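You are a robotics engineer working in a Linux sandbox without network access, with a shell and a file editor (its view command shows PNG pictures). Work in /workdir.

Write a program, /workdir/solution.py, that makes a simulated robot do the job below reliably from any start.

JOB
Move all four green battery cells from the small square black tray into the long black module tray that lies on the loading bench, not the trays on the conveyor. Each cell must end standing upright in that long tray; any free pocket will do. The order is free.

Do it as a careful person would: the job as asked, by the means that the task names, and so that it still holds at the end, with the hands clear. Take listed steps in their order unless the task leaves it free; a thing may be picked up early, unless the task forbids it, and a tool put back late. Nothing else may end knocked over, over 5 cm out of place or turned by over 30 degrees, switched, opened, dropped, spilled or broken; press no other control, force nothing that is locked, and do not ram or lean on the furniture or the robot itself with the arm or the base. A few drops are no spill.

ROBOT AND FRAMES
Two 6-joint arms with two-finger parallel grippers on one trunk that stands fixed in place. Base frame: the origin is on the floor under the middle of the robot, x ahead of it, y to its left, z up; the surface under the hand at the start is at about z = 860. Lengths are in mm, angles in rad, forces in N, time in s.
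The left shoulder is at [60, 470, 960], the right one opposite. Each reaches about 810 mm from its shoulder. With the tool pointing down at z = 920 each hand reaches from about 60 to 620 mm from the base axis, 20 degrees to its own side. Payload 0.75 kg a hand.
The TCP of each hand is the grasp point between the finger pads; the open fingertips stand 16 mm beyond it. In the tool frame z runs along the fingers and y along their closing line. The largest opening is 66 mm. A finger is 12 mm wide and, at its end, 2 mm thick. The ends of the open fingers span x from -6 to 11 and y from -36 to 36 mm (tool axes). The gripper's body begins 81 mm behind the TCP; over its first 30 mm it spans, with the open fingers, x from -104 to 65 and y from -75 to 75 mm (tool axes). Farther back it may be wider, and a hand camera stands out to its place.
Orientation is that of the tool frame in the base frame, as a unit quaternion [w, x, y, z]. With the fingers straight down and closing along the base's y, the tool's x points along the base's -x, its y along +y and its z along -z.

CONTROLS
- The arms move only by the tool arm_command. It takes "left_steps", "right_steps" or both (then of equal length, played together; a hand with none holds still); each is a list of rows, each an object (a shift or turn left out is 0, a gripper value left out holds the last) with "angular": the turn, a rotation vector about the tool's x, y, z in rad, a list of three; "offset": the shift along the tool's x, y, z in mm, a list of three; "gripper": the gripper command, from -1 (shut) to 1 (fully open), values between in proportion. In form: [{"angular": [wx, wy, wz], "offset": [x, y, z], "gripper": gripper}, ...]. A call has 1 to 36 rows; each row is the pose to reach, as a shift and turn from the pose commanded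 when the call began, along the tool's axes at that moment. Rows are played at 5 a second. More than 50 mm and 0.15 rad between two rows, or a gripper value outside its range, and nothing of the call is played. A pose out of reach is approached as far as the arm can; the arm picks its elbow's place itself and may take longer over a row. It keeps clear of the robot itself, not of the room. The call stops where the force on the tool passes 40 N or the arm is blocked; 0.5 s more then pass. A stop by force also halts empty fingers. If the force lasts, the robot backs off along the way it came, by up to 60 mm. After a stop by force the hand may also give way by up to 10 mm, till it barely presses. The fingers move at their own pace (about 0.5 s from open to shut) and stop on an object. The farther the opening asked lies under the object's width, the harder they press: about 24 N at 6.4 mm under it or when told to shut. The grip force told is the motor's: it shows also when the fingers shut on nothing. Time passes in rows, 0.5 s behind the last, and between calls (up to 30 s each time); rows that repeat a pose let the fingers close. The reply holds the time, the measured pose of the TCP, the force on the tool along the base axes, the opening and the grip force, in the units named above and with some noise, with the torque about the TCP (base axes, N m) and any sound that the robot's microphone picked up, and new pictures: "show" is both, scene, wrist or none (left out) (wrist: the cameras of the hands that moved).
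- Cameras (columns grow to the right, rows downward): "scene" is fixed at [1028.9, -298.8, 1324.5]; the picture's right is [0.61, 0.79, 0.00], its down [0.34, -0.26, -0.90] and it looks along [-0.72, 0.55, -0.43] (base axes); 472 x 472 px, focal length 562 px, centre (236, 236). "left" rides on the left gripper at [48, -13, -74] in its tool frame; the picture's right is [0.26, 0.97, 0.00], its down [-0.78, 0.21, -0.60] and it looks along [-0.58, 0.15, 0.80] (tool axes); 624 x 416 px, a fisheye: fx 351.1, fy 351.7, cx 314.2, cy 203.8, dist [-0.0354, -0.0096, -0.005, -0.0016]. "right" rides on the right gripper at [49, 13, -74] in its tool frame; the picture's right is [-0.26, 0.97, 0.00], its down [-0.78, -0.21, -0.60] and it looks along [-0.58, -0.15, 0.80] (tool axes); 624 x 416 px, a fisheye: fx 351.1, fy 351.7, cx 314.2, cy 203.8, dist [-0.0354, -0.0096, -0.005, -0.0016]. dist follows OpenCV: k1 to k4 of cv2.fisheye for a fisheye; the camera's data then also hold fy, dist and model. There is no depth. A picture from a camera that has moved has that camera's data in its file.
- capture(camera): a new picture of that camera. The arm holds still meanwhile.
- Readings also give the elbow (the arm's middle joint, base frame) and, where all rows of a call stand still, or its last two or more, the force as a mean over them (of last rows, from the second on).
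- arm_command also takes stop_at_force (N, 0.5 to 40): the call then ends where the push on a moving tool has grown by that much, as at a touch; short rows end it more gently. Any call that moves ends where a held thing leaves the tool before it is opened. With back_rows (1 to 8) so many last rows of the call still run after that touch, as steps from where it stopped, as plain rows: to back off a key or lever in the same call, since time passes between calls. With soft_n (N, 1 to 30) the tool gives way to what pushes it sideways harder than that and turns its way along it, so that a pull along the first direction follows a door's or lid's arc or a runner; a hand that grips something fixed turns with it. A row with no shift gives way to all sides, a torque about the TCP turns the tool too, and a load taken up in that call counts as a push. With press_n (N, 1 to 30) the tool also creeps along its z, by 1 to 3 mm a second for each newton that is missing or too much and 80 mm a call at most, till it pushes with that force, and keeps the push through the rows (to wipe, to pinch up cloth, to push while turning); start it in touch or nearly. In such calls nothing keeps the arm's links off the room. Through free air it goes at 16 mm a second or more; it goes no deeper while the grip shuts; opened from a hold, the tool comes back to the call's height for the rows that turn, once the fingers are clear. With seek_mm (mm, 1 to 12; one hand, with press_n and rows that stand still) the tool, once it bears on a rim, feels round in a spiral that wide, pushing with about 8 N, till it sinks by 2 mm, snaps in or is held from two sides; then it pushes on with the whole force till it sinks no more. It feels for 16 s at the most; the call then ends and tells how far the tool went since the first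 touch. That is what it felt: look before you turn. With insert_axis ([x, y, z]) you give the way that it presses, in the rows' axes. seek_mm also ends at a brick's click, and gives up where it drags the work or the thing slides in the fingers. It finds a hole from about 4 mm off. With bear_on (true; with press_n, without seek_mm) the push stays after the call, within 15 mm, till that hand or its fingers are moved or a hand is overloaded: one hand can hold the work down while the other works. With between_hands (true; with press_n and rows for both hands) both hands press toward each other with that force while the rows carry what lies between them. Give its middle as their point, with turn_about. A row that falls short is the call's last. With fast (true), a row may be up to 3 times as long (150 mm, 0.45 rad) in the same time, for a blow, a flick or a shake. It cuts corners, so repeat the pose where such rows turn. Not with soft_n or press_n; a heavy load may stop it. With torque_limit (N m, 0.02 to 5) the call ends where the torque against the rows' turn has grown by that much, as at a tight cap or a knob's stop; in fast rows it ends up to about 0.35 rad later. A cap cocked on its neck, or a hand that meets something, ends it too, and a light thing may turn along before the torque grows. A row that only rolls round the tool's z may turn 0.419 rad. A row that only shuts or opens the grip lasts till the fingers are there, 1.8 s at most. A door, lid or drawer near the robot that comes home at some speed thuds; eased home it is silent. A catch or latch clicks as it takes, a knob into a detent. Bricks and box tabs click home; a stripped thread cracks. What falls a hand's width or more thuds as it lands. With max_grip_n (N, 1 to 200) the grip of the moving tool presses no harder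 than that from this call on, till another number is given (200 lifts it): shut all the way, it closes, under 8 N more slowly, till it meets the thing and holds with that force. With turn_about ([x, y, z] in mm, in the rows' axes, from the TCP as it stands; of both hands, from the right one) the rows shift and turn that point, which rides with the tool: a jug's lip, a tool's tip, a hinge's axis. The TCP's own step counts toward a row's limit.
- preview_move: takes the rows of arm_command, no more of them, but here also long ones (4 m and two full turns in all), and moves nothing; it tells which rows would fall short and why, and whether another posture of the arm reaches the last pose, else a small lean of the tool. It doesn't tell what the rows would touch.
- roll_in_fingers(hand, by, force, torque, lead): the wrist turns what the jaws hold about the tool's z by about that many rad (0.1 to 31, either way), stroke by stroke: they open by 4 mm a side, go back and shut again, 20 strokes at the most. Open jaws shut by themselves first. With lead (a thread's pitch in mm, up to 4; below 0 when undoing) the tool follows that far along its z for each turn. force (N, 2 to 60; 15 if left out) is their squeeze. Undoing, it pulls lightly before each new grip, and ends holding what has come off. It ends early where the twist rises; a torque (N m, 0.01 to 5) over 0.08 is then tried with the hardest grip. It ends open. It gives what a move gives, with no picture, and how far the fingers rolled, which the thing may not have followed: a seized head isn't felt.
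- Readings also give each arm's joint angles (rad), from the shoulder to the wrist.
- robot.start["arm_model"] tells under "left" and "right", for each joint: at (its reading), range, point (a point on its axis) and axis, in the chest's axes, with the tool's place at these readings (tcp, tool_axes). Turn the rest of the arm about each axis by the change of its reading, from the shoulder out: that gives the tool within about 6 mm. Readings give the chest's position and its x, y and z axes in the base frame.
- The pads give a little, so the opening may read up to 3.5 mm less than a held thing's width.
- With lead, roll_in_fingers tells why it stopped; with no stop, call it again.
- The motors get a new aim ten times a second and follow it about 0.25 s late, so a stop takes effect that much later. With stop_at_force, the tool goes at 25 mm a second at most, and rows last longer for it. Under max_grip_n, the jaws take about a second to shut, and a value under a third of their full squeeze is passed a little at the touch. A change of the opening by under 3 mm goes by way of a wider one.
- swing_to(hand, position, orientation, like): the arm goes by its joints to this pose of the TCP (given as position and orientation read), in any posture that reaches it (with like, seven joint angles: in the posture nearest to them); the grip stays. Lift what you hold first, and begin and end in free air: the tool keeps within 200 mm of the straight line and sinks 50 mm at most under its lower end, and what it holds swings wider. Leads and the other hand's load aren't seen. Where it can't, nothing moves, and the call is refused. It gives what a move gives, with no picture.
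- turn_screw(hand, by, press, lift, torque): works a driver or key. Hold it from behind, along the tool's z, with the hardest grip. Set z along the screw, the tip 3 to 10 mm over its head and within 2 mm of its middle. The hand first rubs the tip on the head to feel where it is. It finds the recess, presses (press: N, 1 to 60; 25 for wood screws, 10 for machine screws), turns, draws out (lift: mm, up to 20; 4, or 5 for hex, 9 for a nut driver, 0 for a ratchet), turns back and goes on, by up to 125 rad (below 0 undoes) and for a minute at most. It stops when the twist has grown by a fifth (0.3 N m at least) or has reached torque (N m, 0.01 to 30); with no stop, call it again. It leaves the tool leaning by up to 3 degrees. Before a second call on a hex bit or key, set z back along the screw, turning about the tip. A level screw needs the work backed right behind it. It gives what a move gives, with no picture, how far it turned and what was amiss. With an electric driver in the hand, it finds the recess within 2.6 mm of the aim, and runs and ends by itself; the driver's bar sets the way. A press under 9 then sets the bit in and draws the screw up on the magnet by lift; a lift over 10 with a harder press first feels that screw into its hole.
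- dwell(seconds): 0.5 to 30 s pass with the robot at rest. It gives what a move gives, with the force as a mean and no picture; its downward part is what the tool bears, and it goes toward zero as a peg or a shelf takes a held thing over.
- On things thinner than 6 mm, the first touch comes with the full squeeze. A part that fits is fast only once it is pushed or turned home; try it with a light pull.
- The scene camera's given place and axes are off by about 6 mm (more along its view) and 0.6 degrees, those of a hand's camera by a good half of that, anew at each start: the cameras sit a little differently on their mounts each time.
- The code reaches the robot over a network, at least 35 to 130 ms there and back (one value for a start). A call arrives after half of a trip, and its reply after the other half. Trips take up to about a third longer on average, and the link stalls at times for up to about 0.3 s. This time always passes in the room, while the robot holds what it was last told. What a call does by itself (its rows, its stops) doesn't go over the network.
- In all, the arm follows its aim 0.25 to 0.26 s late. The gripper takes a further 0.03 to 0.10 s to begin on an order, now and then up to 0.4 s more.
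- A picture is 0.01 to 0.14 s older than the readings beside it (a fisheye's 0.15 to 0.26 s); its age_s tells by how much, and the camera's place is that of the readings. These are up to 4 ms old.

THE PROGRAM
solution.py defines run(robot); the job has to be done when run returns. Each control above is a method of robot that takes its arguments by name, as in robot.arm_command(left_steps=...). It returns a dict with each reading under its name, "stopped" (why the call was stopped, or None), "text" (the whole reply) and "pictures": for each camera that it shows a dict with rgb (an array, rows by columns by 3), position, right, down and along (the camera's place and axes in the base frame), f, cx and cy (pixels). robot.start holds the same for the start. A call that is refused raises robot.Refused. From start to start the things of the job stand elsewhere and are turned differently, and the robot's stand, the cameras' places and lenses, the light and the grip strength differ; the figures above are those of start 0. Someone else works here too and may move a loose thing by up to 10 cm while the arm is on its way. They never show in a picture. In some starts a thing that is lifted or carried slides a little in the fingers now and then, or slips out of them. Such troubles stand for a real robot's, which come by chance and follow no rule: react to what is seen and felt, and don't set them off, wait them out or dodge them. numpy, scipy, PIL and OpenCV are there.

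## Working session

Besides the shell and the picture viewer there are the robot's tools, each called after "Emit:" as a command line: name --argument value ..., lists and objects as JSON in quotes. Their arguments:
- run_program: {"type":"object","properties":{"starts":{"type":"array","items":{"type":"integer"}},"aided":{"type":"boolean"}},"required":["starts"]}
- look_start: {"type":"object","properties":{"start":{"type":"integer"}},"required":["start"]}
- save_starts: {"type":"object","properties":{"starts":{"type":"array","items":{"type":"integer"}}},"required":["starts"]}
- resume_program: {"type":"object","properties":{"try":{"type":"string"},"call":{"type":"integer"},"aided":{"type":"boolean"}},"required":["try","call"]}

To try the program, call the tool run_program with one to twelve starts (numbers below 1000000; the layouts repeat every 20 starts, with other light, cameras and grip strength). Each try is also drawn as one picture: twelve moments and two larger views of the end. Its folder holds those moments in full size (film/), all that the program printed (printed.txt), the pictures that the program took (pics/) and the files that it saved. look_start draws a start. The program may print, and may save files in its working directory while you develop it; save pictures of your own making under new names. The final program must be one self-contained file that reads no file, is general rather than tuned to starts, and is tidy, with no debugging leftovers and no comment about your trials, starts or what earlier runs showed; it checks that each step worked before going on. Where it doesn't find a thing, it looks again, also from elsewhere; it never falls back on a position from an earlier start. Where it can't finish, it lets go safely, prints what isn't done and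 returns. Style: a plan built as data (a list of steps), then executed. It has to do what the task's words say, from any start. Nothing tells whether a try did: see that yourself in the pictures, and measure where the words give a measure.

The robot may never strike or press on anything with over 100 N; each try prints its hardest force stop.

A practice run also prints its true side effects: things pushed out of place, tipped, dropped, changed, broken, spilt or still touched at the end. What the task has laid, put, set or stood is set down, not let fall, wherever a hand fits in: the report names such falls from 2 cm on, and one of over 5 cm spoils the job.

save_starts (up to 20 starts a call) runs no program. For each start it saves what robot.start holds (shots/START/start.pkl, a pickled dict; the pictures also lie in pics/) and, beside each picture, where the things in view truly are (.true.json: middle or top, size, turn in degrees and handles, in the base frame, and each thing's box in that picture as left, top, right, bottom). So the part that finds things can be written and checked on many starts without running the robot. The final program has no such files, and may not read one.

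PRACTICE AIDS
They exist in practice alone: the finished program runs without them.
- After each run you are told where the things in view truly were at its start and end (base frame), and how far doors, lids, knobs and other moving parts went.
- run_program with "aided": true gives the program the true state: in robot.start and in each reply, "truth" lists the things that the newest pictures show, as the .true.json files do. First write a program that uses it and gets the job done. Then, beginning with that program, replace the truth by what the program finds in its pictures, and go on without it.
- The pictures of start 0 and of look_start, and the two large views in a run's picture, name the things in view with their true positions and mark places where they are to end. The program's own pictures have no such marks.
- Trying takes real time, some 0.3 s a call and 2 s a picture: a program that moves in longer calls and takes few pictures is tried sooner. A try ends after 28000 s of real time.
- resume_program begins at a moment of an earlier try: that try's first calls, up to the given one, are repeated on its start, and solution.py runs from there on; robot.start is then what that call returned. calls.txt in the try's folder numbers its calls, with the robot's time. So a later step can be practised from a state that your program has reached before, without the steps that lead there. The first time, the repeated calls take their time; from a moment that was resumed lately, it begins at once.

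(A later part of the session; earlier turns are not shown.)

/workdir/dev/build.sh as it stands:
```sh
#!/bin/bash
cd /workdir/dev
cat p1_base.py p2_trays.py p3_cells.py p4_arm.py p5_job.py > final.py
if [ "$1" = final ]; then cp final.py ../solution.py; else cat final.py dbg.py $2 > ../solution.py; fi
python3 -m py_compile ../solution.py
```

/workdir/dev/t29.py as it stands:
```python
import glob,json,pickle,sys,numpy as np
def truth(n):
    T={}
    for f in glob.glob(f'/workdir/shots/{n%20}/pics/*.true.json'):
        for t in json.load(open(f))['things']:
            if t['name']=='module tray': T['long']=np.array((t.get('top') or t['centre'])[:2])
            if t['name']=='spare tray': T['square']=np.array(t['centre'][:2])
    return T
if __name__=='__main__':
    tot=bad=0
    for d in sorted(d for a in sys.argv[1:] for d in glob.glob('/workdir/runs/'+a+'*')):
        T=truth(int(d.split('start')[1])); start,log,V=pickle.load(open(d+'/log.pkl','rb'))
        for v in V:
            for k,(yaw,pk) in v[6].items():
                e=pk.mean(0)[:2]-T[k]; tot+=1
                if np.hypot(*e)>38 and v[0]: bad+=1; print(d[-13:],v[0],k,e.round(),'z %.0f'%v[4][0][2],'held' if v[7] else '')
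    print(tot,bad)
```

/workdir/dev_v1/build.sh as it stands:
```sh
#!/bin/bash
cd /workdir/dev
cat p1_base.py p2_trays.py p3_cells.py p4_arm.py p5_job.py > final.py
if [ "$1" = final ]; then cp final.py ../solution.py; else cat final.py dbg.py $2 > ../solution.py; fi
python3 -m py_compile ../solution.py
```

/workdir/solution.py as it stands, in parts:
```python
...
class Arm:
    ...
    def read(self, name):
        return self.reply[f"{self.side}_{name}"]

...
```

Emit:
run_program --starts '[1350,1451,1552,1653,1754,1855,1956,2057,2107,2208,2309,2403]'

```text
start 1350: the program ran to its end; ended at 264 s after 178 calls; force stops 0; side effects: none; picture: runs/023_start1350/film.png
truly, at the start (base frame, mm): green battery cell middle [367.0, 218.0, 898.0], turned 180.0 degrees; module tray top [536.0, 195.0, 866.0], turned 176.0 degrees; green battery cell middle [243.0, 218.0, 898.0], turned 180.0 degrees; green battery cell middle [356.0, 96.0, 898.0], turned -180.0 degrees; green battery cell middle [233.0, 95.0, 898.0], turned 180.0 degrees; spare tray middle [310.0, 157.0, 870.0], turned 180.0 degrees; module tray middle [536.0, 195.0, 870.0], turned 176.0 degrees; kitchen scale tare button middle [709.0, 105.0, 879.0], slid to -0.0 (shut 0.0, open 2.0)
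truly, at the end (base frame, mm): green battery cell middle [496.0, 285.0, 898.0], turned -171.0 degrees; module tray top [536.0, 195.0, 866.0], turned 176.0 degrees; green battery cell middle [503.0, 384.0, 898.0], turned -140.0 degrees; green battery cell middle [541.0, 331.0, 898.0], turned -146.0 degrees; green battery cell middle [489.0, 186.0, 898.0], turned -150.0 degrees; spare tray middle [308.0, 160.0, 870.0], turned 179.0 degrees; charger start button middle [655.0, -366.0, 904.0], slid to -0.0 (shut 0.0, open 4.0); module tray middle [536.0, 195.0, 870.0], turned 176.0 degrees
truly, parts that move: kitchen scale tare button slides from 0 (shut) to 2 (open) mm: -0 at the start, -0 to -0 on the way, -0 at the end; charger start button slides from 0 (shut) to 4 (open) mm: -0 at the start, -0 to -0 on the way, -0 at the end; scan button slides from 0 (shut) to 4 (open) mm: -0 at the start, -0 to -0 on the way, -0 at the end
All 4 cells stand in the long tray.

start 1451: the program ran to its end; ended at 310 s after 201 calls; force stops 0; side effects: none; picture: runs/023_start1451/film.png
truly, at the start (base frame, mm): green battery cell middle [367.0, 72.0, 898.0], turned 180.0 degrees; module tray top [515.0, 11.0, 866.0], turned 180.0 degrees; green battery cell middle [243.0, 72.0, 898.0], turned 180.0 degrees; green battery cell middle [356.0, -51.0, 898.0], turned -180.0 degrees; green battery cell middle [233.0, -51.0, 898.0], turned 180.0 degrees; spare tray middle [310.0, 11.0, 870.0], turned 180.0 degrees; module tray middle [515.0, 11.0, 870.0], turned 180.0 degrees; kitchen scale tare button middle [709.0, 55.0, 879.0], slid to -0.0 (shut 0.0, open 2.0); marker pen middle [730.0, -250.0, 869.0], turned -96.0 degrees
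truly, at the end (base frame, mm): green battery cell middle [480.0, 121.0, 898.0], turned -168.0 degrees; module tray top [515.0, 11.0, 866.0], turned -180.0 degrees; green battery cell middle [489.0, 196.0, 898.0], turned -148.0 degrees; green battery cell middle [479.0, -175.0, 898.0], turned 160.0 degrees; green battery cell middle [469.0, -100.0, 898.0], turned 153.0 degrees; charger start button middle [655.0, -416.0, 904.0], slid to -0.0 (shut 0.0, open 4.0); charger mode switch middle [712.0, -429.0, 912.0], turned to 0.0 degrees (shut -60.0, open 60.0)
truly, parts that move: kitchen scale tare button slides from 0 (shut) to 2 (open) mm: -0 at the start, -0 to -0 on the way, -0 at the end; charger mode switch turns from -60 (shut) to 60 (open) degrees: 0 at the start, 0 to 0 on the way, 0 at the end; charger start button slides from 0 (shut) to 4 (open) mm: -0 at the start, -0 to -0 on the way, -0 at the end; scan button slides from 0 (shut) to 4 (open) mm: -0 at the start, -0 to -0 on the way, -0 at the end; charger lid turns from 0 (shut) to 100 (open) degrees: 100 at the start, 100 to 100 on the way, 100 at the end
All 4 cells stand in the long tray.

start 1552: the program ran to its end; ended at 302 s after 188 calls; force stops 0; side effects: none; picture: runs/023_start1552/film.png
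truly, at the start (base frame, mm): green battery cell middle [399.0, 71.0, 898.0], turned 180.0 degrees; module tray top [547.0, 10.0, 866.0], turned -180.0 degrees; green battery cell middle [275.0, 71.0, 898.0], turned 180.0 degrees; green battery cell middle [388.0, -51.0, 898.0], turned -180.0 degrees; green battery cell middle [265.0, -52.0, 898.0], turned 180.0 degrees; spare tray middle [342.0, 10.0, 870.0], turned 180.0 degrees; module tray middle [547.0, 10.0, 870.0], turned -180.0 degrees; marker pen middle [730.0, -200.0, 869.0], turned -96.0 degrees; kitchen scale tare button middle [709.0, 105.0, 879.0], slid to -0.0 (shut 0.0, open 2.0)
truly, at the end (base frame, mm): green battery cell middle [521.0, 146.0, 898.0], turned -166.0 degrees; module tray top [547.0, 10.0, 866.0], turned -180.0 degrees; green battery cell middle [501.0, 195.0, 898.0], turned -151.0 degrees; green battery cell middle [480.0, -102.0, 898.0], turned 170.0 degrees; green battery cell middle [511.0, -176.0, 898.0], turned 150.0 degrees; charger mode switch middle [712.0, -379.0, 912.0], turned to 0.0 degrees (shut -60.0, open 60.0)
truly, parts that move: kitchen scale tare button slides from 0 (shut) to 2 (open) mm: -0 at the start, -0 to -0 on the way, -0 at the end; charger mode switch turns from -60 (shut) to 60 (open) degrees: 0 at the start, 0 to 0 on the way, 0 at the end; charger start button slides from 0 (shut) to 4 (open) mm: -0 at the start, -0 to -0 on the way, -0 at the end; charger lid turns from 0 (shut) to 100 (open) degrees: 100 at the start, 100 to 100 on the way, 100 at the end; scan button slides from 0 (shut) to 4 (open) mm: -0 at the start, -0 to -0 on the way, -0 at the end; charger left contact pin slides from 0 (shut) to 4 (open) mm: -0 at the start,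 -0 to -0 on the way, -0 at the end
All 4 cells stand in the long tray.

start 1653: the program ran to its end; ended at 269 s after 174 calls; force stops 0; side effects: none; picture: runs/023_start1653/film.png
truly, at the start (base frame, mm): green battery cell middle [367.0, 154.0, 898.0], turned 180.0 degrees; module tray top [515.0, 93.0, 866.0], turned -180.0 degrees; green battery cell middle [243.0, 154.0, 898.0], turned 180.0 degrees; green battery cell middle [356.0, 32.0, 898.0], turned -180.0 degrees; green battery cell middle [233.0, 31.0, 898.0], turned 180.0 degrees; spare tray middle [310.0, 93.0, 870.0], turned 180.0 degrees; module tray middle [515.0, 93.0, 870.0], turned -180.0 degrees; kitchen scale tare button middle [709.0, 105.0, 879.0], slid to -0.0 (shut 0.0, open 2.0); marker pen middle [730.0, -200.0, 869.0], turned -96.0 degrees
truly, at the end (base frame, mm): green battery cell middle [469.0, 278.0, 898.0], turned -163.0 degrees; module tray top [515.0, 93.0, 866.0], turned -180.0 degrees; green battery cell middle [479.0, 204.0, 898.0], turned -155.0 degrees; green battery cell middle [521.0, 253.0, 898.0], turned -148.0 degrees; green battery cell middle [469.0, 130.0, 898.0], turned -145.0 degrees; charger start button middle [655.0, -366.0, 904.0], slid to -0.0 (shut 0.0, open 4.0); spare tray middle [308.0, 98.0, 870.0], turned 180.0 degrees; charger mode switch middle [712.0, -379.0, 912.0], turned to 0.0 degrees (shut -60.0, open 60.0)
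truly, parts that move: kitchen scale tare button slides from 0 (shut) to 2 (open) mm: -0 at the start, -0 to -0 on the way, -0 at the end; charger start button slides from 0 (shut) to 4 (open) mm: -0 at the start, -0 to -0 on the way, -0 at the end; charger mode switch turns from -60 (shut) to 60 (open) degrees: 0 at the start, 0 to 0 on the way, 0 at the end; scan button slides from 0 (shut) to 4 (open) mm: -0 at the start, -0 to -0 on the way, -0 at the end
All 4 cells stand in the long tray.

start 1754: the program ran to its end; ended at 318 s after 210 calls; force stops 0; side effects: none; picture: runs/023_start1754/film.png
truly, at the start (base frame, mm): green battery cell middle [367.0, 95.0, 898.0], turned 180.0 degrees; module tray top [515.0, 34.0, 866.0], turned 180.0 degrees; green battery cell middle [243.0, 95.0, 898.0], turned 180.0 degrees; green battery cell middle [356.0, -28.0, 898.0], turned -180.0 degrees; green battery cell middle [233.0, -28.0, 898.0], turned 180.0 degrees; spare tray middle [310.0, 34.0, 870.0], turned 180.0 degrees; module tray middle [515.0, 34.0, 870.0], turned 180.0 degrees; charger start button middle [655.0, -266.0, 904.0], slid to -0.0 (shut 0.0, open 4.0); marker pen middle [730.0, -100.0, 869.0], turned -96.0 degrees; kitchen scale tare button middle [709.0, 205.0, 879.0], slid to -0.0 (shut 0.0, open 2.0); charger mode switch middle [712.0, -279.0, 912.0], turned to 0.0 degrees (shut -60.0, open 60.0)
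truly, at the end (base frame, mm): green battery cell middle [489.0, 219.0, 898.0], turned -160.0 degrees; module tray top [515.0, 34.0, 866.0], turned 180.0 degrees; green battery cell middle [469.0, 120.0, 898.0], turned -155.0 degrees; green battery cell middle [448.0, -77.0, 898.0], turned 170.0 degrees; green battery cell middle [479.0, -151.0, 898.0], turned 150.0 degrees; sponge middle [400.0, -870.0, 976.0]; charger start button middle [655.0, -266.0, 904.0], slid to -0.0 (shut 0.0, open 4.0)
truly, parts that move: charger start button slides from 0 (shut) to 4 (open) mm: -0 at the start, -0 to -0 on the way, -0 at the end; kitchen scale tare button slides from 0 (shut) to 2 (open) mm: -0 at the start, -0 to -0 on the way, -0 at the end; charger mode switch turns from -60 (shut) to 60 (open) degrees: 0 at the start, 0 to 0 on the way, 0 at the end; charger right contact pin slides from 0 (shut) to 4 (open) mm: -0 at the start, -0 to -0 on the way, -0 at the end; charger left contact pin slides from 0 (shut) to 4 (open) mm: -0 at the start, -0 to -0 on the way, -0 at the end; charger lid turns from 0 (shut) to 100 (open) degrees: 100 at the start, 100 to 100 on the way, 100 at the end; top drawer cabinet drawer slides from 0 (shut) to 375 (open) mm: 0 at the start, 0 to 0 on the way, 0 at the end; scan button slides from 0 (shut) to 4 (open) mm: -0 at the start, -0 to -0 on the way, -0 at the end
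All 4 cells stand in the long tray.

start 1855: the program ran to its end; ended at 252 s after 173 calls; force stops 0; side effects: none; picture: runs/023_start1855/film.png
truly, at the start (base frame, mm): green battery cell middle [417.0, 259.0, 898.0], turned 180.0 degrees; module tray top [565.0, 198.0, 866.0], turned -180.0 degrees; green battery cell middle [293.0, 259.0, 898.0], turned 180.0 degrees; green battery cell middle [406.0, 137.0, 898.0], turned -180.0 degrees; green battery cell middle [283.0, 136.0, 898.0], turned 180.0 degrees; spare tray middle [360.0, 198.0, 870.0], turned 180.0 degrees; charger start button middle [705.0, -266.0, 904.0], slid to -0.0 (shut 0.0, open 4.0); module tray middle [565.0, 198.0, 870.0], turned -180.0 degrees; sponge middle [450.0, -870.0, 976.0]; charger right contact pin middle [806.0, -395.0, 1026.0], slid to -0.0 (shut 0.0, open 4.0); charger left contact pin middle [806.0, -355.0, 1026.0], slid to -0.0 (shut 0.0, open 4.0); charger lid middle [817.0, -375.0, 1004.0], turned to 100.0 degrees (shut 0.0, open 100.0); quarantine tin middle [630.0, -850.0, 1014.0], turned -90.0 degrees
truly, at the end (base frame, mm): green battery cell middle [518.0, 285.0, 898.0], turned -173.0 degrees; module tray top [565.0, 198.0, 866.0], turned -180.0 degrees; green battery cell middle [519.0, 384.0, 898.0], turned -146.0 degrees; green battery cell middle [560.0, 334.0, 898.0], turned -148.0 degrees; green battery cell middle [549.0, 210.0, 898.0], turned -144.0 degrees; spare tray middle [357.0, 201.0, 870.0], turned 180.0 degrees; module tray middle [565.0, 198.0, 870.0], turned -180.0 degrees; sponge middle [450.0, -870.0, 976.0]
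truly, parts that move: charger start button slides from 0 (shut) to 4 (open) mm: -0 at the start, -0 to -0 on the way, -0 at the end; charger right contact pin slides from 0 (shut) to 4 (open) mm: -0 at the start, -0 to -0 on the way, -0 at the end; charger left contact pin slides from 0 (shut) to 4 (open) mm: -0 at the start, -0 to -0 on the way, -0 at the end; charger lid turns from 0 (shut) to 100 (open) degrees: 100 at the start, 100 to 100 on the way, 100 at the end; kitchen scale tare button slides from 0 (shut) to 2 (open) mm: -0 at the start, -0 to -0 on the way, -0 at the end; scan button slides from 0 (shut) to 4 (open) mm: -0 at the start, -0 to -0 on the way, -0 at the end
All 4 cells stand in the long tray.

start 1956: the program ran to its end; ended at 265 s after 176 calls; force stops 0; side effects: none; picture: runs/023_start1956/film.png
truly, at the start (base frame, mm): green battery cell middle [467.0, 124.0, 898.0], turned 180.0 degrees; module tray top [615.0, 63.0, 866.0], turned -180.0 degrees; green battery cell middle [343.0, 124.0, 898.0], turned 180.0 degrees; green battery cell middle [456.0, 2.0, 898.0], turned -180.0 degrees; green battery cell middle [333.0, 1.0, 898.0], turned 180.0 degrees; spare tray middle [410.0, 63.0, 870.0], turned 180.0 degrees; module tray middle [615.0, 63.0, 870.0], turned -180.0 degrees
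truly, at the end (base frame, mm): green battery cell middle [559.0, 174.0, 898.0], turned -172.0 degrees; module tray top [615.0, 63.0, 866.0], turned 180.0 degrees; green battery cell middle [548.0, 249.0, 898.0], turned -155.0 degrees; green battery cell middle [548.0, 101.0, 898.0], turned -170.0 degrees; green battery cell middle [610.0, 249.0, 898.0], turned -138.0 degrees
truly, parts that move: kitchen scale tare button slides from 0 (shut) to 2 (open) mm: -0 at the start, -0 to -0 on the way, -0 at the end; scan button slides from 0 (shut) to 4 (open) mm: -0 at the start, -0 to -0 on the way, -0 at the end
All 4 cells stand in the long tray.

start 2057: the program ran to its end; ended at 279 s after 183 calls; force stops 0; side effects: none; picture: runs/023_start2057/film.png
truly, at the start (base frame, mm): green battery cell middle [335.0, 121.0, 898.0], turned 180.0 degrees; module tray top [504.0, 86.0, 866.0], turned -179.0 degrees; green battery cell middle [211.0, 121.0, 898.0], turned 180.0 degrees; green battery cell middle [324.0, -2.0, 898.0], turned -180.0 degrees; green battery cell middle [201.0, -2.0, 898.0], turned 180.0 degrees; spare tray middle [278.0, 60.0, 870.0], turned 180.0 degrees; module tray middle [504.0, 86.0, 870.0], turned -179.0 degrees; kitchen scale tare button middle [709.0, 155.0, 879.0], slid to -0.0 (shut 0.0, open 2.0); charger start button middle [655.0, -316.0, 904.0], slid to -0.0 (shut 0.0, open 4.0); marker pen middle [730.0, -150.0, 869.0], turned -96.0 degrees; kitchen scale middle [795.0, 210.0, 869.0], turned -90.0 degrees
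truly, at the end (base frame, mm): green battery cell middle [475.0, 271.0, 898.0], turned -152.0 degrees; module tray top [504.0, 86.0, 866.0], turned -179.0 degrees; green battery cell middle [456.0, 172.0, 898.0], turned -149.0 degrees; green battery cell middle [527.0, 247.0, 898.0], turned -145.0 degrees; green battery cell middle [498.0, 123.0, 898.0], turned -143.0 degrees
truly, parts that move: kitchen scale tare button slides from 0 (shut) to 2 (open) mm: -0 at the start, -0 to -0 on the way, -0 at the end; charger start button slides from 0 (shut) to 4 (open) mm: -0 at the start, -0 to -0 on the way, -0 at the end; scan button slides from 0 (shut) to 4 (open) mm: -0 at the start, -0 to -0 on the way, -0 at the end
All 4 cells stand in the long tray.

start 2107: the program ran to its end; ended at 297 s after 198 calls; force stops 0; side effects: none; picture: runs/023_start2107/film.png
truly, at the start (base frame, mm): green battery cell middle [467.0, 176.0, 898.0], turned 180.0 degrees; module tray top [615.0, 115.0, 866.0], turned -180.0 degrees; green battery cell middle [343.0, 176.0, 898.0], turned 180.0 degrees; green battery cell middle [456.0, 54.0, 898.0], turned -180.0 degrees; green battery cell middle [333.0, 53.0, 898.0], turned 180.0 degrees; spare tray middle [410.0, 115.0, 870.0], turned 180.0 degrees; module tray middle [615.0, 115.0, 870.0], turned -180.0 degrees
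truly, at the end (base frame, mm): green battery cell middle [569.0, 300.0, 898.0], turned -162.0 degrees; module tray top [615.0, 115.0, 866.0], turned 180.0 degrees; green battery cell middle [558.0, 227.0, 898.0], turned -159.0 degrees; green battery cell middle [548.0, 152.0, 898.0], turned -169.0 degrees; green battery cell middle [620.0, 276.0, 898.0], turned -141.0 degrees; spare tray middle [409.0, 118.0, 870.0], turned -180.0 degrees
truly, parts that move: kitchen scale tare button slides from 0 (shut) to 2 (open) mm: -0 at the start, -0 to -0 on the way, -0 at the end; scan button slides from 0 (shut) to 4 (open) mm: -0 at the start, -0 to -0 on the way, -0 at the end
All 4 cells stand in the long tray.

start 2208: the program ran to its end; ended at 281 s after 186 calls; force stops 0; side effects: none; picture: runs/023_start2208/film.png
truly, at the start (base frame, mm): green battery cell middle [417.0, 107.0, 898.0], turned 180.0 degrees; module tray top [565.0, 46.0, 866.0], turned 180.0 degrees; green battery cell middle [293.0, 107.0, 898.0], turned 180.0 degrees; green battery cell middle [406.0, -16.0, 898.0], turned -180.0 degrees; green battery cell middle [283.0, -16.0, 898.0], turned 180.0 degrees; spare tray middle [360.0, 46.0, 870.0], turned 180.0 degrees; module tray middle [565.0, 46.0, 870.0], turned 180.0 degrees; charger start button middle [705.0, -266.0, 904.0], slid to -0.0 (shut 0.0, open 4.0)
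truly, at the end (base frame, mm): green battery cell middle [540.0, 231.0, 898.0], turned -162.0 degrees; module tray top [565.0, 46.0, 866.0], turned 180.0 degrees; green battery cell middle [529.0, 157.0, 898.0], turned -156.0 degrees; green battery cell middle [601.0, 231.0, 898.0], turned -149.0 degrees; green battery cell middle [498.0, 83.0, 898.0], turned -158.0 degrees; sponge middle [450.0, -870.0, 976.0]
truly, parts that move: charger start button slides from 0 (shut) to 4 (open) mm: -0 at the start, -0 to -0 on the way, -0 at the end; kitchen scale tare button slides from 0 (shut) to 2 (open) mm: -0 at the start, -0 to -0 on the way, -0 at the end; scan button slides from 0 (shut) to 4 (open) mm: -0 at the start, -0 to -0 on the way, -0 at the end; charger mode switch turns from -60 (shut) to 60 (open) degrees: 0 at the start, 0 to 0 on the way, 0 at the end
All 4 cells stand in the long tray.

start 2309: the program ran to its end; ended at 292 s after 197 calls; force stops 0; side effects: none; picture: runs/023_start2309/film.png
truly, at the start (base frame, mm): green battery cell middle [417.0, -70.0, 898.0], turned 180.0 degrees; module tray top [611.0, -67.0, 866.0], turned 180.0 degrees; green battery cell middle [293.0, -70.0, 898.0], turned 180.0 degrees; green battery cell middle [406.0, -192.0, 898.0], turned -180.0 degrees; green battery cell middle [283.0, -193.0, 898.0], turned 180.0 degrees; spare tray middle [360.0, -131.0, 870.0], turned 180.0 degrees; module tray middle [611.0, -67.0, 870.0], turned 180.0 degrees; charger start button middle [705.0, -466.0, 904.0], slid to -0.0 (shut 0.0, open 4.0); kitchen scale tare button middle [759.0, 5.0, 879.0], slid to -0.0 (shut 0.0, open 2.0)
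truly, at the end (base frame, mm): green battery cell middle [551.0, -104.0, 898.0], turned 164.0 degrees; module tray top [609.0, -67.0, 866.0], turned 179.0 degrees; green battery cell middle [632.0, -252.0, 898.0], turned 137.0 degrees; green battery cell middle [571.0, -252.0, 898.0], turned 162.0 degrees; green battery cell middle [540.0, -178.0, 898.0], turned 156.0 degrees; spare tray middle [357.0, -135.0, 870.0], turned -180.0 degrees; charger start button middle [705.0, -466.0, 904.0], slid to -0.0 (shut 0.0, open 4.0)
truly, parts that move: charger start button slides from 0 (shut) to 4 (open) mm: -0 at the start, -0 to -0 on the way, -0 at the end; kitchen scale tare button slides from 0 (shut) to 2 (open) mm: -0 at the start, -0 to -0 on the way, -0 at the end; scan button slides from 0 (shut) to 4 (open) mm: -0 at the start, -0 to -0 on the way, -0 at the end; charger mode switch turns from -60 (shut) to 60 (open) degrees: 0 at the start, 0 to 0 on the way, 0 at the end; charger lid turns from 0 (shut) to 100 (open) degrees: 100 at the start, 100 to 100 on the way, 100 at the end; charger left contact pin slides from 0 (shut) to 4 (open) mm: -0 at the start, -0 to -0 on the way, -0 at the end; charger right contact pin slides from 0 (shut) to 4 (open) mm: -0 at the start, -0 to -0 on the way, -0 at the end
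All 4 cells stand in the long tray.

start 2403: the program ran to its end; ended at 299 s after 195 calls; force stops 0; side effects: none; picture: runs/023_start2403/film.png
truly, at the start (base frame, mm): green battery cell middle [367.0, -33.0, 898.0], turned 180.0 degrees; module tray top [515.0, -94.0, 866.0], turned 180.0 degrees; green battery cell middle [243.0, -33.0, 898.0], turned 180.0 degrees; green battery cell middle [356.0, -156.0, 898.0], turned -180.0 degrees; green battery cell middle [233.0, -156.0, 898.0], turned 180.0 degrees; spare tray middle [310.0, -94.0, 870.0], turned 180.0 degrees; module tray middle [515.0, -94.0, 870.0], turned 180.0 degrees; kitchen scale tare button middle [709.0, 55.0, 879.0], slid to -0.0 (shut 0.0, open 2.0); charger start button middle [655.0, -416.0, 904.0], slid to -0.0 (shut 0.0, open 4.0)
truly, at the end (base frame, mm): green battery cell middle [479.0, -131.0, 898.0], turned 156.0 degrees; module tray top [515.0, -94.0, 866.0], turned 180.0 degrees; green battery cell middle [520.0, -230.0, 898.0], turned 143.0 degrees; green battery cell middle [469.0, -205.0, 898.0], turned 167.0 degrees; green battery cell middle [479.0, -279.0, 898.0], turned 142.0 degrees; charger start button middle [655.0, -416.0, 904.0], slid to -0.0 (shut 0.0, open 4.0); spare tray middle [308.0, -101.0, 870.0], turned 179.0 degrees; charger mode switch middle [712.0, -429.0, 912.0], turned to 0.0 degrees (shut -60.0, open 60.0)
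truly, parts that move: kitchen scale tare button slides from 0 (shut) to 2 (open) mm: -0 at the start, -0 to -0 on the way, -0 at the end; charger start button slides from 0 (shut) to 4 (open) mm: -0 at the start, -0 to -0 on the way, -0 at the end; charger mode switch turns from -60 (shut) to 60 (open) degrees: 0 at the start, 0 to 0 on the way, 0 at the end; charger lid turns from 0 (shut) to 100 (open) degrees: 100 at the start, 100 to 100 on the way, 100 at the end; scan button slides from 0 (shut) to 4 (open) mm: -0 at the start, -0 to -0 on the way, -0 at the end; charger left contact pin slides from 0 (shut) to 4 (open) mm: -0 at the start, -0 to -0 on the way, -0 at the end; charger right contact pin slides from 0 (shut) to 4 (open) mm: -0 at the start, -0 to -0 on the way, -0 at the end
All 4 cells stand in the long tray.
```

```bash
cd /workdir/dev && export OMP_NUM_THREADS=1 OPENBLAS_NUM_THREADS=1; python3 t29.py 023; grep -c "TROUBLE" /workdir/runs/023_*/trace.txt; for d in /workdir/runs/023_*; do echo $d $(grep -c '^SURVEY' $d/trace.txt) surveys $(grep -c '^CARRY' $d/trace.txt) carries $(grep -c 'foot' $d/trace.txt) footlooks; done; ./build.sh final && md5sum ../solution.py && wc -l ../solution.py && awk 'length>120' ../solution.py; grep -nE "open\(|truth|pickle|debug|TODO|start[0-9]|trial" ../solution.py
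python3 - <<'EOF'
import ast,re
s=open('/workdir/solution.py').read(); t=ast.parse(s)
names=[n.name for n in ast.walk(t) if isinstance(n,(ast.FunctionDef,ast.ClassDef))]
names+=[x.id for n in t.body if isinstance(n,ast.Assign) for y in n.targets for x in ast.walk(y) if isinstance(x,ast.Name)]
print('used once only:',[n for n in set(names) if len(re.findall(r'\b'+n+r'\b',s))<2])
EOF
```

```text
825 0
/workdir/runs/023_start1350/trace.txt:0
/workdir/runs/023_start1451/trace.txt:0
/workdir/runs/023_start1552/trace.txt:0
/workdir/runs/023_start1653/trace.txt:0
/workdir/runs/023_start1754/trace.txt:0
/workdir/runs/023_start1855/trace.txt:0
/workdir/runs/023_start1956/trace.txt:0
/workdir/runs/023_start2057/trace.txt:0
/workdir/runs/023_start2107/trace.txt:0
/workdir/runs/023_start2208/trace.txt:0
/workdir/runs/023_start2309/trace.txt:0
/workdir/runs/023_start2403/trace.txt:0
/workdir/runs/023_start1350 2 surveys 4 carries 14 footlooks
/workdir/runs/023_start1451 2 surveys 4 carries 16 footlooks
/workdir/runs/023_start1552 2 surveys 4 carries 12 footlooks
/workdir/runs/023_start1653 2 surveys 4 carries 12 footlooks
/workdir/runs/023_start1754 2 surveys 4 carries 12 footlooks
/workdir/runs/023_start1855 2 surveys 4 carries 12 footlooks
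/workdir/runs/023_start1956 2 surveys 4 carries 12 footlooks
/workdir/runs/023_start2057 2 surveys 4 carries 14 footlooks
/workdir/runs/023_start2107 2 surveys 4 carries 16 footlooks
/workdir/runs/023_start2208 2 surveys 4 carries 12 footlooks
/workdir/runs/023_start2309 2 surveys 4 carries 14 footlooks
/workdir/runs/023_start2403 2 surveys 4 carries 14 footlooks
d96b0295b7166049067b18403eca328c  ../solution.py
1394 ../solution.py
used once only: []
```

```bash
cd /workdir/dev && cp ../solution.py final_run023.py && cat x_drop.py && ./build.sh dbg x_drop.py && echo built
```

```text
_lift=Job.lift
def _lift2(s):
    _lift(s)
    if getattr(s,'dropped',0): return
    s.dropped=1; arm=s.arm
    rng=np.random.default_rng(int(abs(s.robot.start['left_wrist_force'][0]*1000+s.robot.start['right_position'][1]*77)))
    p,R=arm.pose; goal=at_height(s.free_pockets(arm.held_lean)[0],p[2]); part=rng.uniform(0.15,1.0)
    arm.travel(p+part*(goal-p),R); _p('TEST DROP at',arm.pose[0],part)
    arm.set_opening(24); s.robot.dwell(seconds=1); raise Trouble('test drop')
Job.lift=_lift2
_it=shows_foot
def shows_foot(*a):
    r=_it(*a); _p('   is_top',not r); return r
_wrap(Job,'clearing_shift',lambda s,r:_p('   shift',r))

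_ev=View.evenness
def _ev2(s,p):
    r=_ev(s,p); _p('   even',(r>0).mean(),(r<0).mean()); return r
View.evenness=_ev2
built
```

Emit:
run_program --starts '[1,5,9,16,19]'

```text
start 1: the program ran to its end; ended at 313 s after 205 calls; force stops 0; side effects: none; picture: runs/024_start1/film.png
truly, at the start (base frame, mm): green battery cell middle [367.0, -17.0, 898.0], turned 180.0 degrees; module tray top [529.0, -19.0, 866.0], turned 180.0 degrees; green battery cell middle [243.0, -17.0, 898.0], turned 180.0 degrees; green battery cell middle [356.0, -140.0, 898.0], turned -180.0 degrees; green battery cell middle [233.0, -140.0, 898.0], turned 180.0 degrees; spare tray middle [310.0, -78.0, 870.0], turned 180.0 degrees; module tray middle [529.0, -19.0, 870.0], turned 180.0 degrees; kitchen scale tare button middle [709.0, 105.0, 879.0], slid to -0.0 (shut 0.0, open 2.0); charger start button middle [655.0, -366.0, 904.0], slid to -0.0 (shut 0.0, open 4.0)
truly, at the end (base frame, mm): green battery cell middle [546.0, 166.0, 898.0], turned -150.0 degrees; module tray top [529.0, -19.0, 866.0], turned 180.0 degrees; green battery cell middle [483.0, 166.0, 898.0], turned -146.0 degrees; green battery cell middle [483.0, -130.0, 898.0], turned 172.0 degrees; green battery cell middle [492.0, -204.0, 898.0], turned 165.0 degrees; spare tray middle [305.0, -81.0, 870.0], turned -180.0 degrees; charger mode switch middle [712.0, -379.0, 912.0], turned to 0.0 degrees (shut -60.0, open 60.0)
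truly, parts that move: kitchen scale tare button slides from 0 (shut) to 2 (open) mm: -0 at the start, -0 to -0 on the way, -0 at the end; charger start button slides from 0 (shut) to 4 (open) mm: -0 at the start, -0 to -0 on the way, -0 at the end; charger mode switch turns from -60 (shut) to 60 (open) degrees: 0 at the start, 0 to 0 on the way, 0 at the end; scan button slides from 0 (shut) to 4 (open) mm: -0 at the start, -0 to -0 on the way, -0 at the end; charger lid turns from 0 (shut) to 100 (open) degrees: 100 at the start, 100 to 100 on the way, 100 at the end; charger left contact pin slides from 0 (shut) to 4 (open) mm: -0 at the start, -0 to -0 on the way, -0 at the end; charger right contact pin slides from 0 (shut) to 4 (open) mm: -0 at the start, -0 to -0 on the way, -0 at the end
Trouble: test drop
All 4 cells stand in the long tray.

start 5: the program ran to its end; ended at 458 s after 277 calls; force stops 0; side effects: none; picture: runs/024_start5/film.png
truly, at the start (base frame, mm): green battery cell middle [367.0, 207.0, 898.0], turned 180.0 degrees; module tray top [515.0, 146.0, 866.0], turned 180.0 degrees; green battery cell middle [243.0, 207.0, 898.0], turned 180.0 degrees; green battery cell middle [356.0, 84.0, 898.0], turned -180.0 degrees; green battery cell middle [233.0, 84.0, 898.0], turned 180.0 degrees; spare tray middle [310.0, 146.0, 870.0], turned 180.0 degrees; module tray middle [515.0, 146.0, 870.0], turned 180.0 degrees
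truly, at the end (base frame, mm): green battery cell middle [468.0, 183.0, 898.0], turned 136.0 degrees; module tray top [515.0, 146.0, 866.0], turned 180.0 degrees; green battery cell middle [469.0, 331.0, 898.0], turned -144.0 degrees; green battery cell middle [479.0, 257.0, 898.0], turned -155.0 degrees; green battery cell middle [530.0, 331.0, 898.0], turned -130.0 degrees; spare tray middle [309.0, 148.0, 870.0], turned 180.0 degrees; sponge middle [400.0, -870.0, 976.0]; module tray middle [515.0, 146.0, 870.0], turned 180.0 degrees; charger start button middle [655.0, -266.0, 904.0], slid to -0.0 (shut 0.0, open 4.0)
truly, parts that move: charger start button slides from 0 (shut) to 4 (open) mm: -0 at the start, -0 to -0 on the way, -0 at the end; kitchen scale tare button slides from 0 (shut) to 2 (open) mm: -0 at the start, -0 to -0 on the way, -0 at the end; scan button slides from 0 (shut) to 4 (open) mm: -0 at the start, -0 to -0 on the way, -0 at the end
Trouble: test drop
All 4 cells stand in the long tray.

start 9: the program ran to its end; ended at 563 s after 325 calls; force stops 0; side effects: none; picture: runs/024_start9/film.png
truly, at the start (base frame, mm): green battery cell middle [417.0, -70.0, 898.0], turned 180.0 degrees; module tray top [611.0, -67.0, 866.0], turned 180.0 degrees; green battery cell middle [293.0, -70.0, 898.0], turned 180.0 degrees; green battery cell middle [406.0, -193.0, 898.0], turned -180.0 degrees; green battery cell middle [282.0, -193.0, 898.0], turned 180.0 degrees; spare tray middle [360.0, -131.0, 870.0], turned 180.0 degrees; module tray middle [611.0, -67.0, 870.0], turned 180.0 degrees
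truly, at the end (base frame, mm): green battery cell middle [535.0, -177.0, 898.0], turned 160.0 degrees; module tray top [604.0, -67.0, 866.0], turned 179.0 degrees; green battery cell middle [626.0, -253.0, 898.0], turned 139.0 degrees; green battery cell middle [546.0, -104.0, 898.0], turned -92.0 degrees; green battery cell middle [564.0, -252.0, 898.0], turned 147.0 degrees; spare tray middle [358.0, -135.0, 870.0], turned 180.0 degrees; charger start button middle [705.0, -466.0, 904.0], slid to -0.0 (shut 0.0, open 4.0)
truly, parts that move: charger start button slides from 0 (shut) to 4 (open) mm: -0 at the start, -0 to -0 on the way, -0 at the end; kitchen scale tare button slides from 0 (shut) to 2 (open) mm: -0 at the start, -0 to -0 on the way, -0 at the end; scan button slides from 0 (shut) to 4 (open) mm: -0 at the start, -0 to -0 on the way, -0 at the end; charger mode switch turns from -60 (shut) to 60 (open) degrees: 0 at the start, 0 to 0 on the way, 0 at the end; charger lid turns from 0 (shut) to 100 (open) degrees: 100 at the start, 100 to 100 on the way, 100 at the end; charger right contact pin slides from 0 (shut) to 4 (open) mm: -0 at the start, -0 to -0 on the way, -0 at the end; charger left contact pin slides from 0 (shut) to 4 (open) mm: -0 at the start, -0 to -0 on the way, -0 at the end
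Trouble: test drop
Trouble: the right arm was stopped: stopped in row 7 (right hand): the held thing left the tool; the commanded pose is now the measured one
All 4 cells stand in the long tray.

start 16: the program ran to its end; ended at 295 s after 197 calls; force stops 0; side effects: none; picture: runs/024_start16/film.png
truly, at the start (base frame, mm): green battery cell middle [467.0, 124.0, 898.0], turned 180.0 degrees; module tray top [615.0, 63.0, 866.0], turned -180.0 degrees; green battery cell middle [343.0, 124.0, 898.0], turned 180.0 degrees; green battery cell middle [456.0, 2.0, 898.0], turned -180.0 degrees; green battery cell middle [333.0, 1.0, 898.0], turned 180.0 degrees; spare tray middle [410.0, 63.0, 870.0], turned 180.0 degrees; module tray middle [615.0, 63.0, 870.0], turned -180.0 degrees
truly, at the end (base frame, mm): green battery cell middle [558.0, 175.0, 898.0], turned -165.0 degrees; module tray top [615.0, 63.0, 866.0], turned -180.0 degrees; green battery cell middle [547.0, 249.0, 898.0], turned -163.0 degrees; green battery cell middle [547.0, 101.0, 898.0], turned -170.0 degrees; green battery cell middle [609.0, 249.0, 898.0], turned -138.0 degrees
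truly, parts that move: kitchen scale tare button slides from 0 (shut) to 2 (open) mm: -0 at the start, -0 to -0 on the way, -0 at the end; scan button slides from 0 (shut) to 4 (open) mm: -0 at the start, -0 to -0 on the way, -0 at the end
Trouble: test drop
All 4 cells stand in the long tray.

start 19: the program ran to its end; ended at 491 s after 288 calls; force stops 0; side effects: none; picture: runs/024_start19/film.png
truly, at the start (base frame, mm): green battery cell middle [367.0, 129.0, 898.0], turned 180.0 degrees; module tray top [549.0, 85.0, 866.0], turned 180.0 degrees; green battery cell middle [243.0, 129.0, 898.0], turned 180.0 degrees; green battery cell middle [356.0, 6.0, 898.0], turned -180.0 degrees; green battery cell middle [233.0, 6.0, 898.0], turned 180.0 degrees; spare tray middle [310.0, 68.0, 870.0], turned 180.0 degrees; module tray middle [549.0, 85.0, 870.0], turned 180.0 degrees; kitchen scale tare button middle [709.0, 55.0, 879.0], slid to -0.0 (shut 0.0, open 2.0)
truly, at the end (base frame, mm): green battery cell middle [504.0, 270.0, 898.0], turned -157.0 degrees; module tray top [549.0, 85.0, 866.0], turned 180.0 degrees; green battery cell middle [482.0, 121.0, 898.0], turned 23.0 degrees; green battery cell middle [513.0, 196.0, 898.0], turned -150.0 degrees; green battery cell middle [564.0, 270.0, 898.0], turned -136.0 degrees; charger start button middle [655.0, -416.0, 904.0], slid to -0.0 (shut 0.0, open 4.0); spare tray middle [309.0, 73.0, 870.0], turned -180.0 degrees; charger mode switch middle [712.0, -429.0, 912.0], turned to 0.0 degrees (shut -60.0, open 60.0)
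truly, parts that move: kitchen scale tare button slides from 0 (shut) to 2 (open) mm: -0 at the start, -0 to -0 on the way, -0 at the end; charger start button slides from 0 (shut) to 4 (open) mm: -0 at the start, -0 to -0 on the way, -0 at the end; charger mode switch turns from -60 (shut) to 60 (open) degrees: 0 at the start, 0 to 0 on the way, 0 at the end; scan button slides from 0 (shut) to 4 (open) mm: -0 at the start, -0 to -0 on the way, -0 at the end
Trouble: test drop
All 4 cells stand in the long tray.
```

```bash
cd /workdir/dev && grep -n "TROUBLE" /workdir/runs/024_start9/trace.txt; n=$(grep -n "held thing left" /workdir/runs/024_start9/trace.txt | head -1 | cut -d: -f1); sed -n "$((n-22)),$((n+14))p" /workdir/runs/024_start9/trace.txt | cut -c1-220
```

```text
34:!! TROUBLE test drop
238:!! TROUBLE the right arm was stopped: stopped in row 7 (right hand): the held thing left the tool; the commanded pose is now the measured one
  move #158 r t 248.9 [ 505.1 -370.2 1000. ] err [-0.2 -0.5  1. ] rot [ 0.2  0.  -0.3] lean 20 F [19.2, 1.0, 3.3]
  move #159 r t 249.9 [ 505.1 -370.2  978. ] err [0.6 0.  4.4] rot [ 0.4 -0.4  0.4] lean 20 F [1.0, -0.1, 6.1]
  look #160 r 22 {'long': [633.0, -75.0]} rise -10.3 [ 6.   0.5 -0.7]
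    cells [ 584.1 -258.2  898.5] 1.00/0.71; [ 545.8 -309.5  893.1] -0.04/0.83; [ 644.8 -263.3  898.5] 1.00/0.72; [ 558.2 -184.   898.5] 1.00/0.71;
   is_top True
  move #162 r t 254.2 [ 505.4 -369.8 1000. ] err [-2.  -0.5 -4.6] rot [-0.3  0.3 -0.2] lean 20 F [2.8, -1.1, -8.2]
  move #164 r t 263.9 [ 545.9 -313.3 1000. ] err [1.1 1.4 3.3] rot [-0.1 -0.4  0.3] lean 0 F [-23.9, -7.1, -8.3]
  move #165 r t 265.3 [ 545.9 -313.3  953.4] err [-0.7 -0.9 -7.6] rot [-0.3  1.1  0.2] lean 0 F [13.8, 4.8, 3.9]
  look #166 r 5 {} rise -10.3 [ 6.   0.5 -0.7]
    cells [ 536.8 -302.7  886. ] -0.08/0.86;
  move #167 r t 268.0 [ 536.9 -306.6  918.9] err [ 1.3  1.4 -2.9] rot [-0.   0.2 -0.1] lean 0 F [22.8, 6.4, 0.4]
  look #168 r 3 {} rise -10.3 [ 6.   0.5 -0.7]
    cells [ 536.  -302.9  885.1] -0.05/0.83;
  move #169 r t 273.4 [ 536.2 -306.7  888.1] err [0.2 0.6 7.4] rot [ 0.3 -0.3 -0.2] lean 0 F [3.1, 1.0, 5.9]
  touch #169 [ 536.2 -306.7  888.1] err [0.2 0.6 7.4] rot [ 0.3 -0.3 -0.2] F [3.1, 1.0, 5.9] None
  look #170 r 3 {} rise -10.3 [ 6.   0.5 -0.7]
    cells [ 536.2 -303.   884.7] -0.04/0.86;
  move #171 r t 276.3 [ 536.4 -306.9  887.7] err [ 0.7 -0.8  0. ] rot [-0.  -0.4 -0.3] lean 0 F [2.2, 0.4, 8.0]
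  touch #171 [ 536.4 -306.9  887.7] err [ 0.7 -0.8  0. ] rot [-0.  -0.4 -0.3] F [2.2, 0.4, 8.0] None
  look #172 r 3 {} rise -10.3 [ 6.   0.5 -0.7]
    cells [ 536.4 -303.1  884.3] -0.04/0.83;
LIFT
!! TROUBLE the right arm was stopped: stopped in row 7 (right hand): the held thing left the tool; the commanded pose is now the measured one
  move #176 r t 284.7 [ 538.8 -309.9 1000. ] err [-1.2 -0.6 -1.9] rot [-0.1  0.4  0. ] lean 1 F [-22.5, -6.5, -8.0]
PLAN
SURVEY
  move #178 r t 291.5 [ 483.7 -327.8 1060. ] err [ 2.   0.9 -3.2] rot [ 0.   0.2 -0.1] lean 0 F [21.2, 6.1, 6.2]
  look #179 r 44 {'long': [610.0, -68.0], 'square': [360.0, -133.0]} rise -5.2 [ 5.5  1.2 -0.7]
    cells [ 537.4 -305.7  895. ] -0.10/0.85; [ 630.1 -254.3  898.5] 1.00/0.86; [ 539.9 -176.4  898.5] 1.00/0.80;
  move #180 r t 294.5 [ 521.5 -292.8 1060. ] err [-1.4 -1.9  1.3] rot [ 0.1 -0.2 -0.1] lean 0 F [-21.9, -7.0, -10.8]
  look #181 r 62 {'long': [608.0, -68.0]} rise -4.7 [ 5.4  1.2 -0.7]
    cells [ 538.9 -305.4  892.8] -0.13/0.91; [ 629.3 -253.6  898.5] 1.00/0.83; [ 538.5 -177.9  898.5] 1.00/0.82; [ 567.3 -252.8  898.5] 1.00/0.75;
EXECUTE
FIND [ 538.9 -305.4  892.8]
  move #183 r t 299.4 [ 500.2 -318.7 1020. ] err [ 0.9  1.5 -2.7] rot [0.  0.1 0.2] lean 0 F [18.3, 6.5, 2.6]
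  look #184 r 42 {'long': [614.0, -68.0]} rise -5.2 [ 5.5  1.3 -0.7]
    cells [ 538.7 -304.8  892.5] -0.09/0.88; [ 569.2 -252.2  898.5] 1.00/0.79; [ 630.8 -254.7  898.5] 1.00/0.85;
```

```bash
cd /workdir/dev && ./build.sh final && md5sum ../solution.py final_run023.py && tail -5 ../solution.py
```

```text
d96b0295b7166049067b18403eca328c  ../solution.py
d96b0295b7166049067b18403eca328c  final_run023.py
            print(f"Not done: only {self.placed} of the {CELL_COUNT} cells were last seen standing in the long tray.")


def run(robot):
    Job(robot).run()
```

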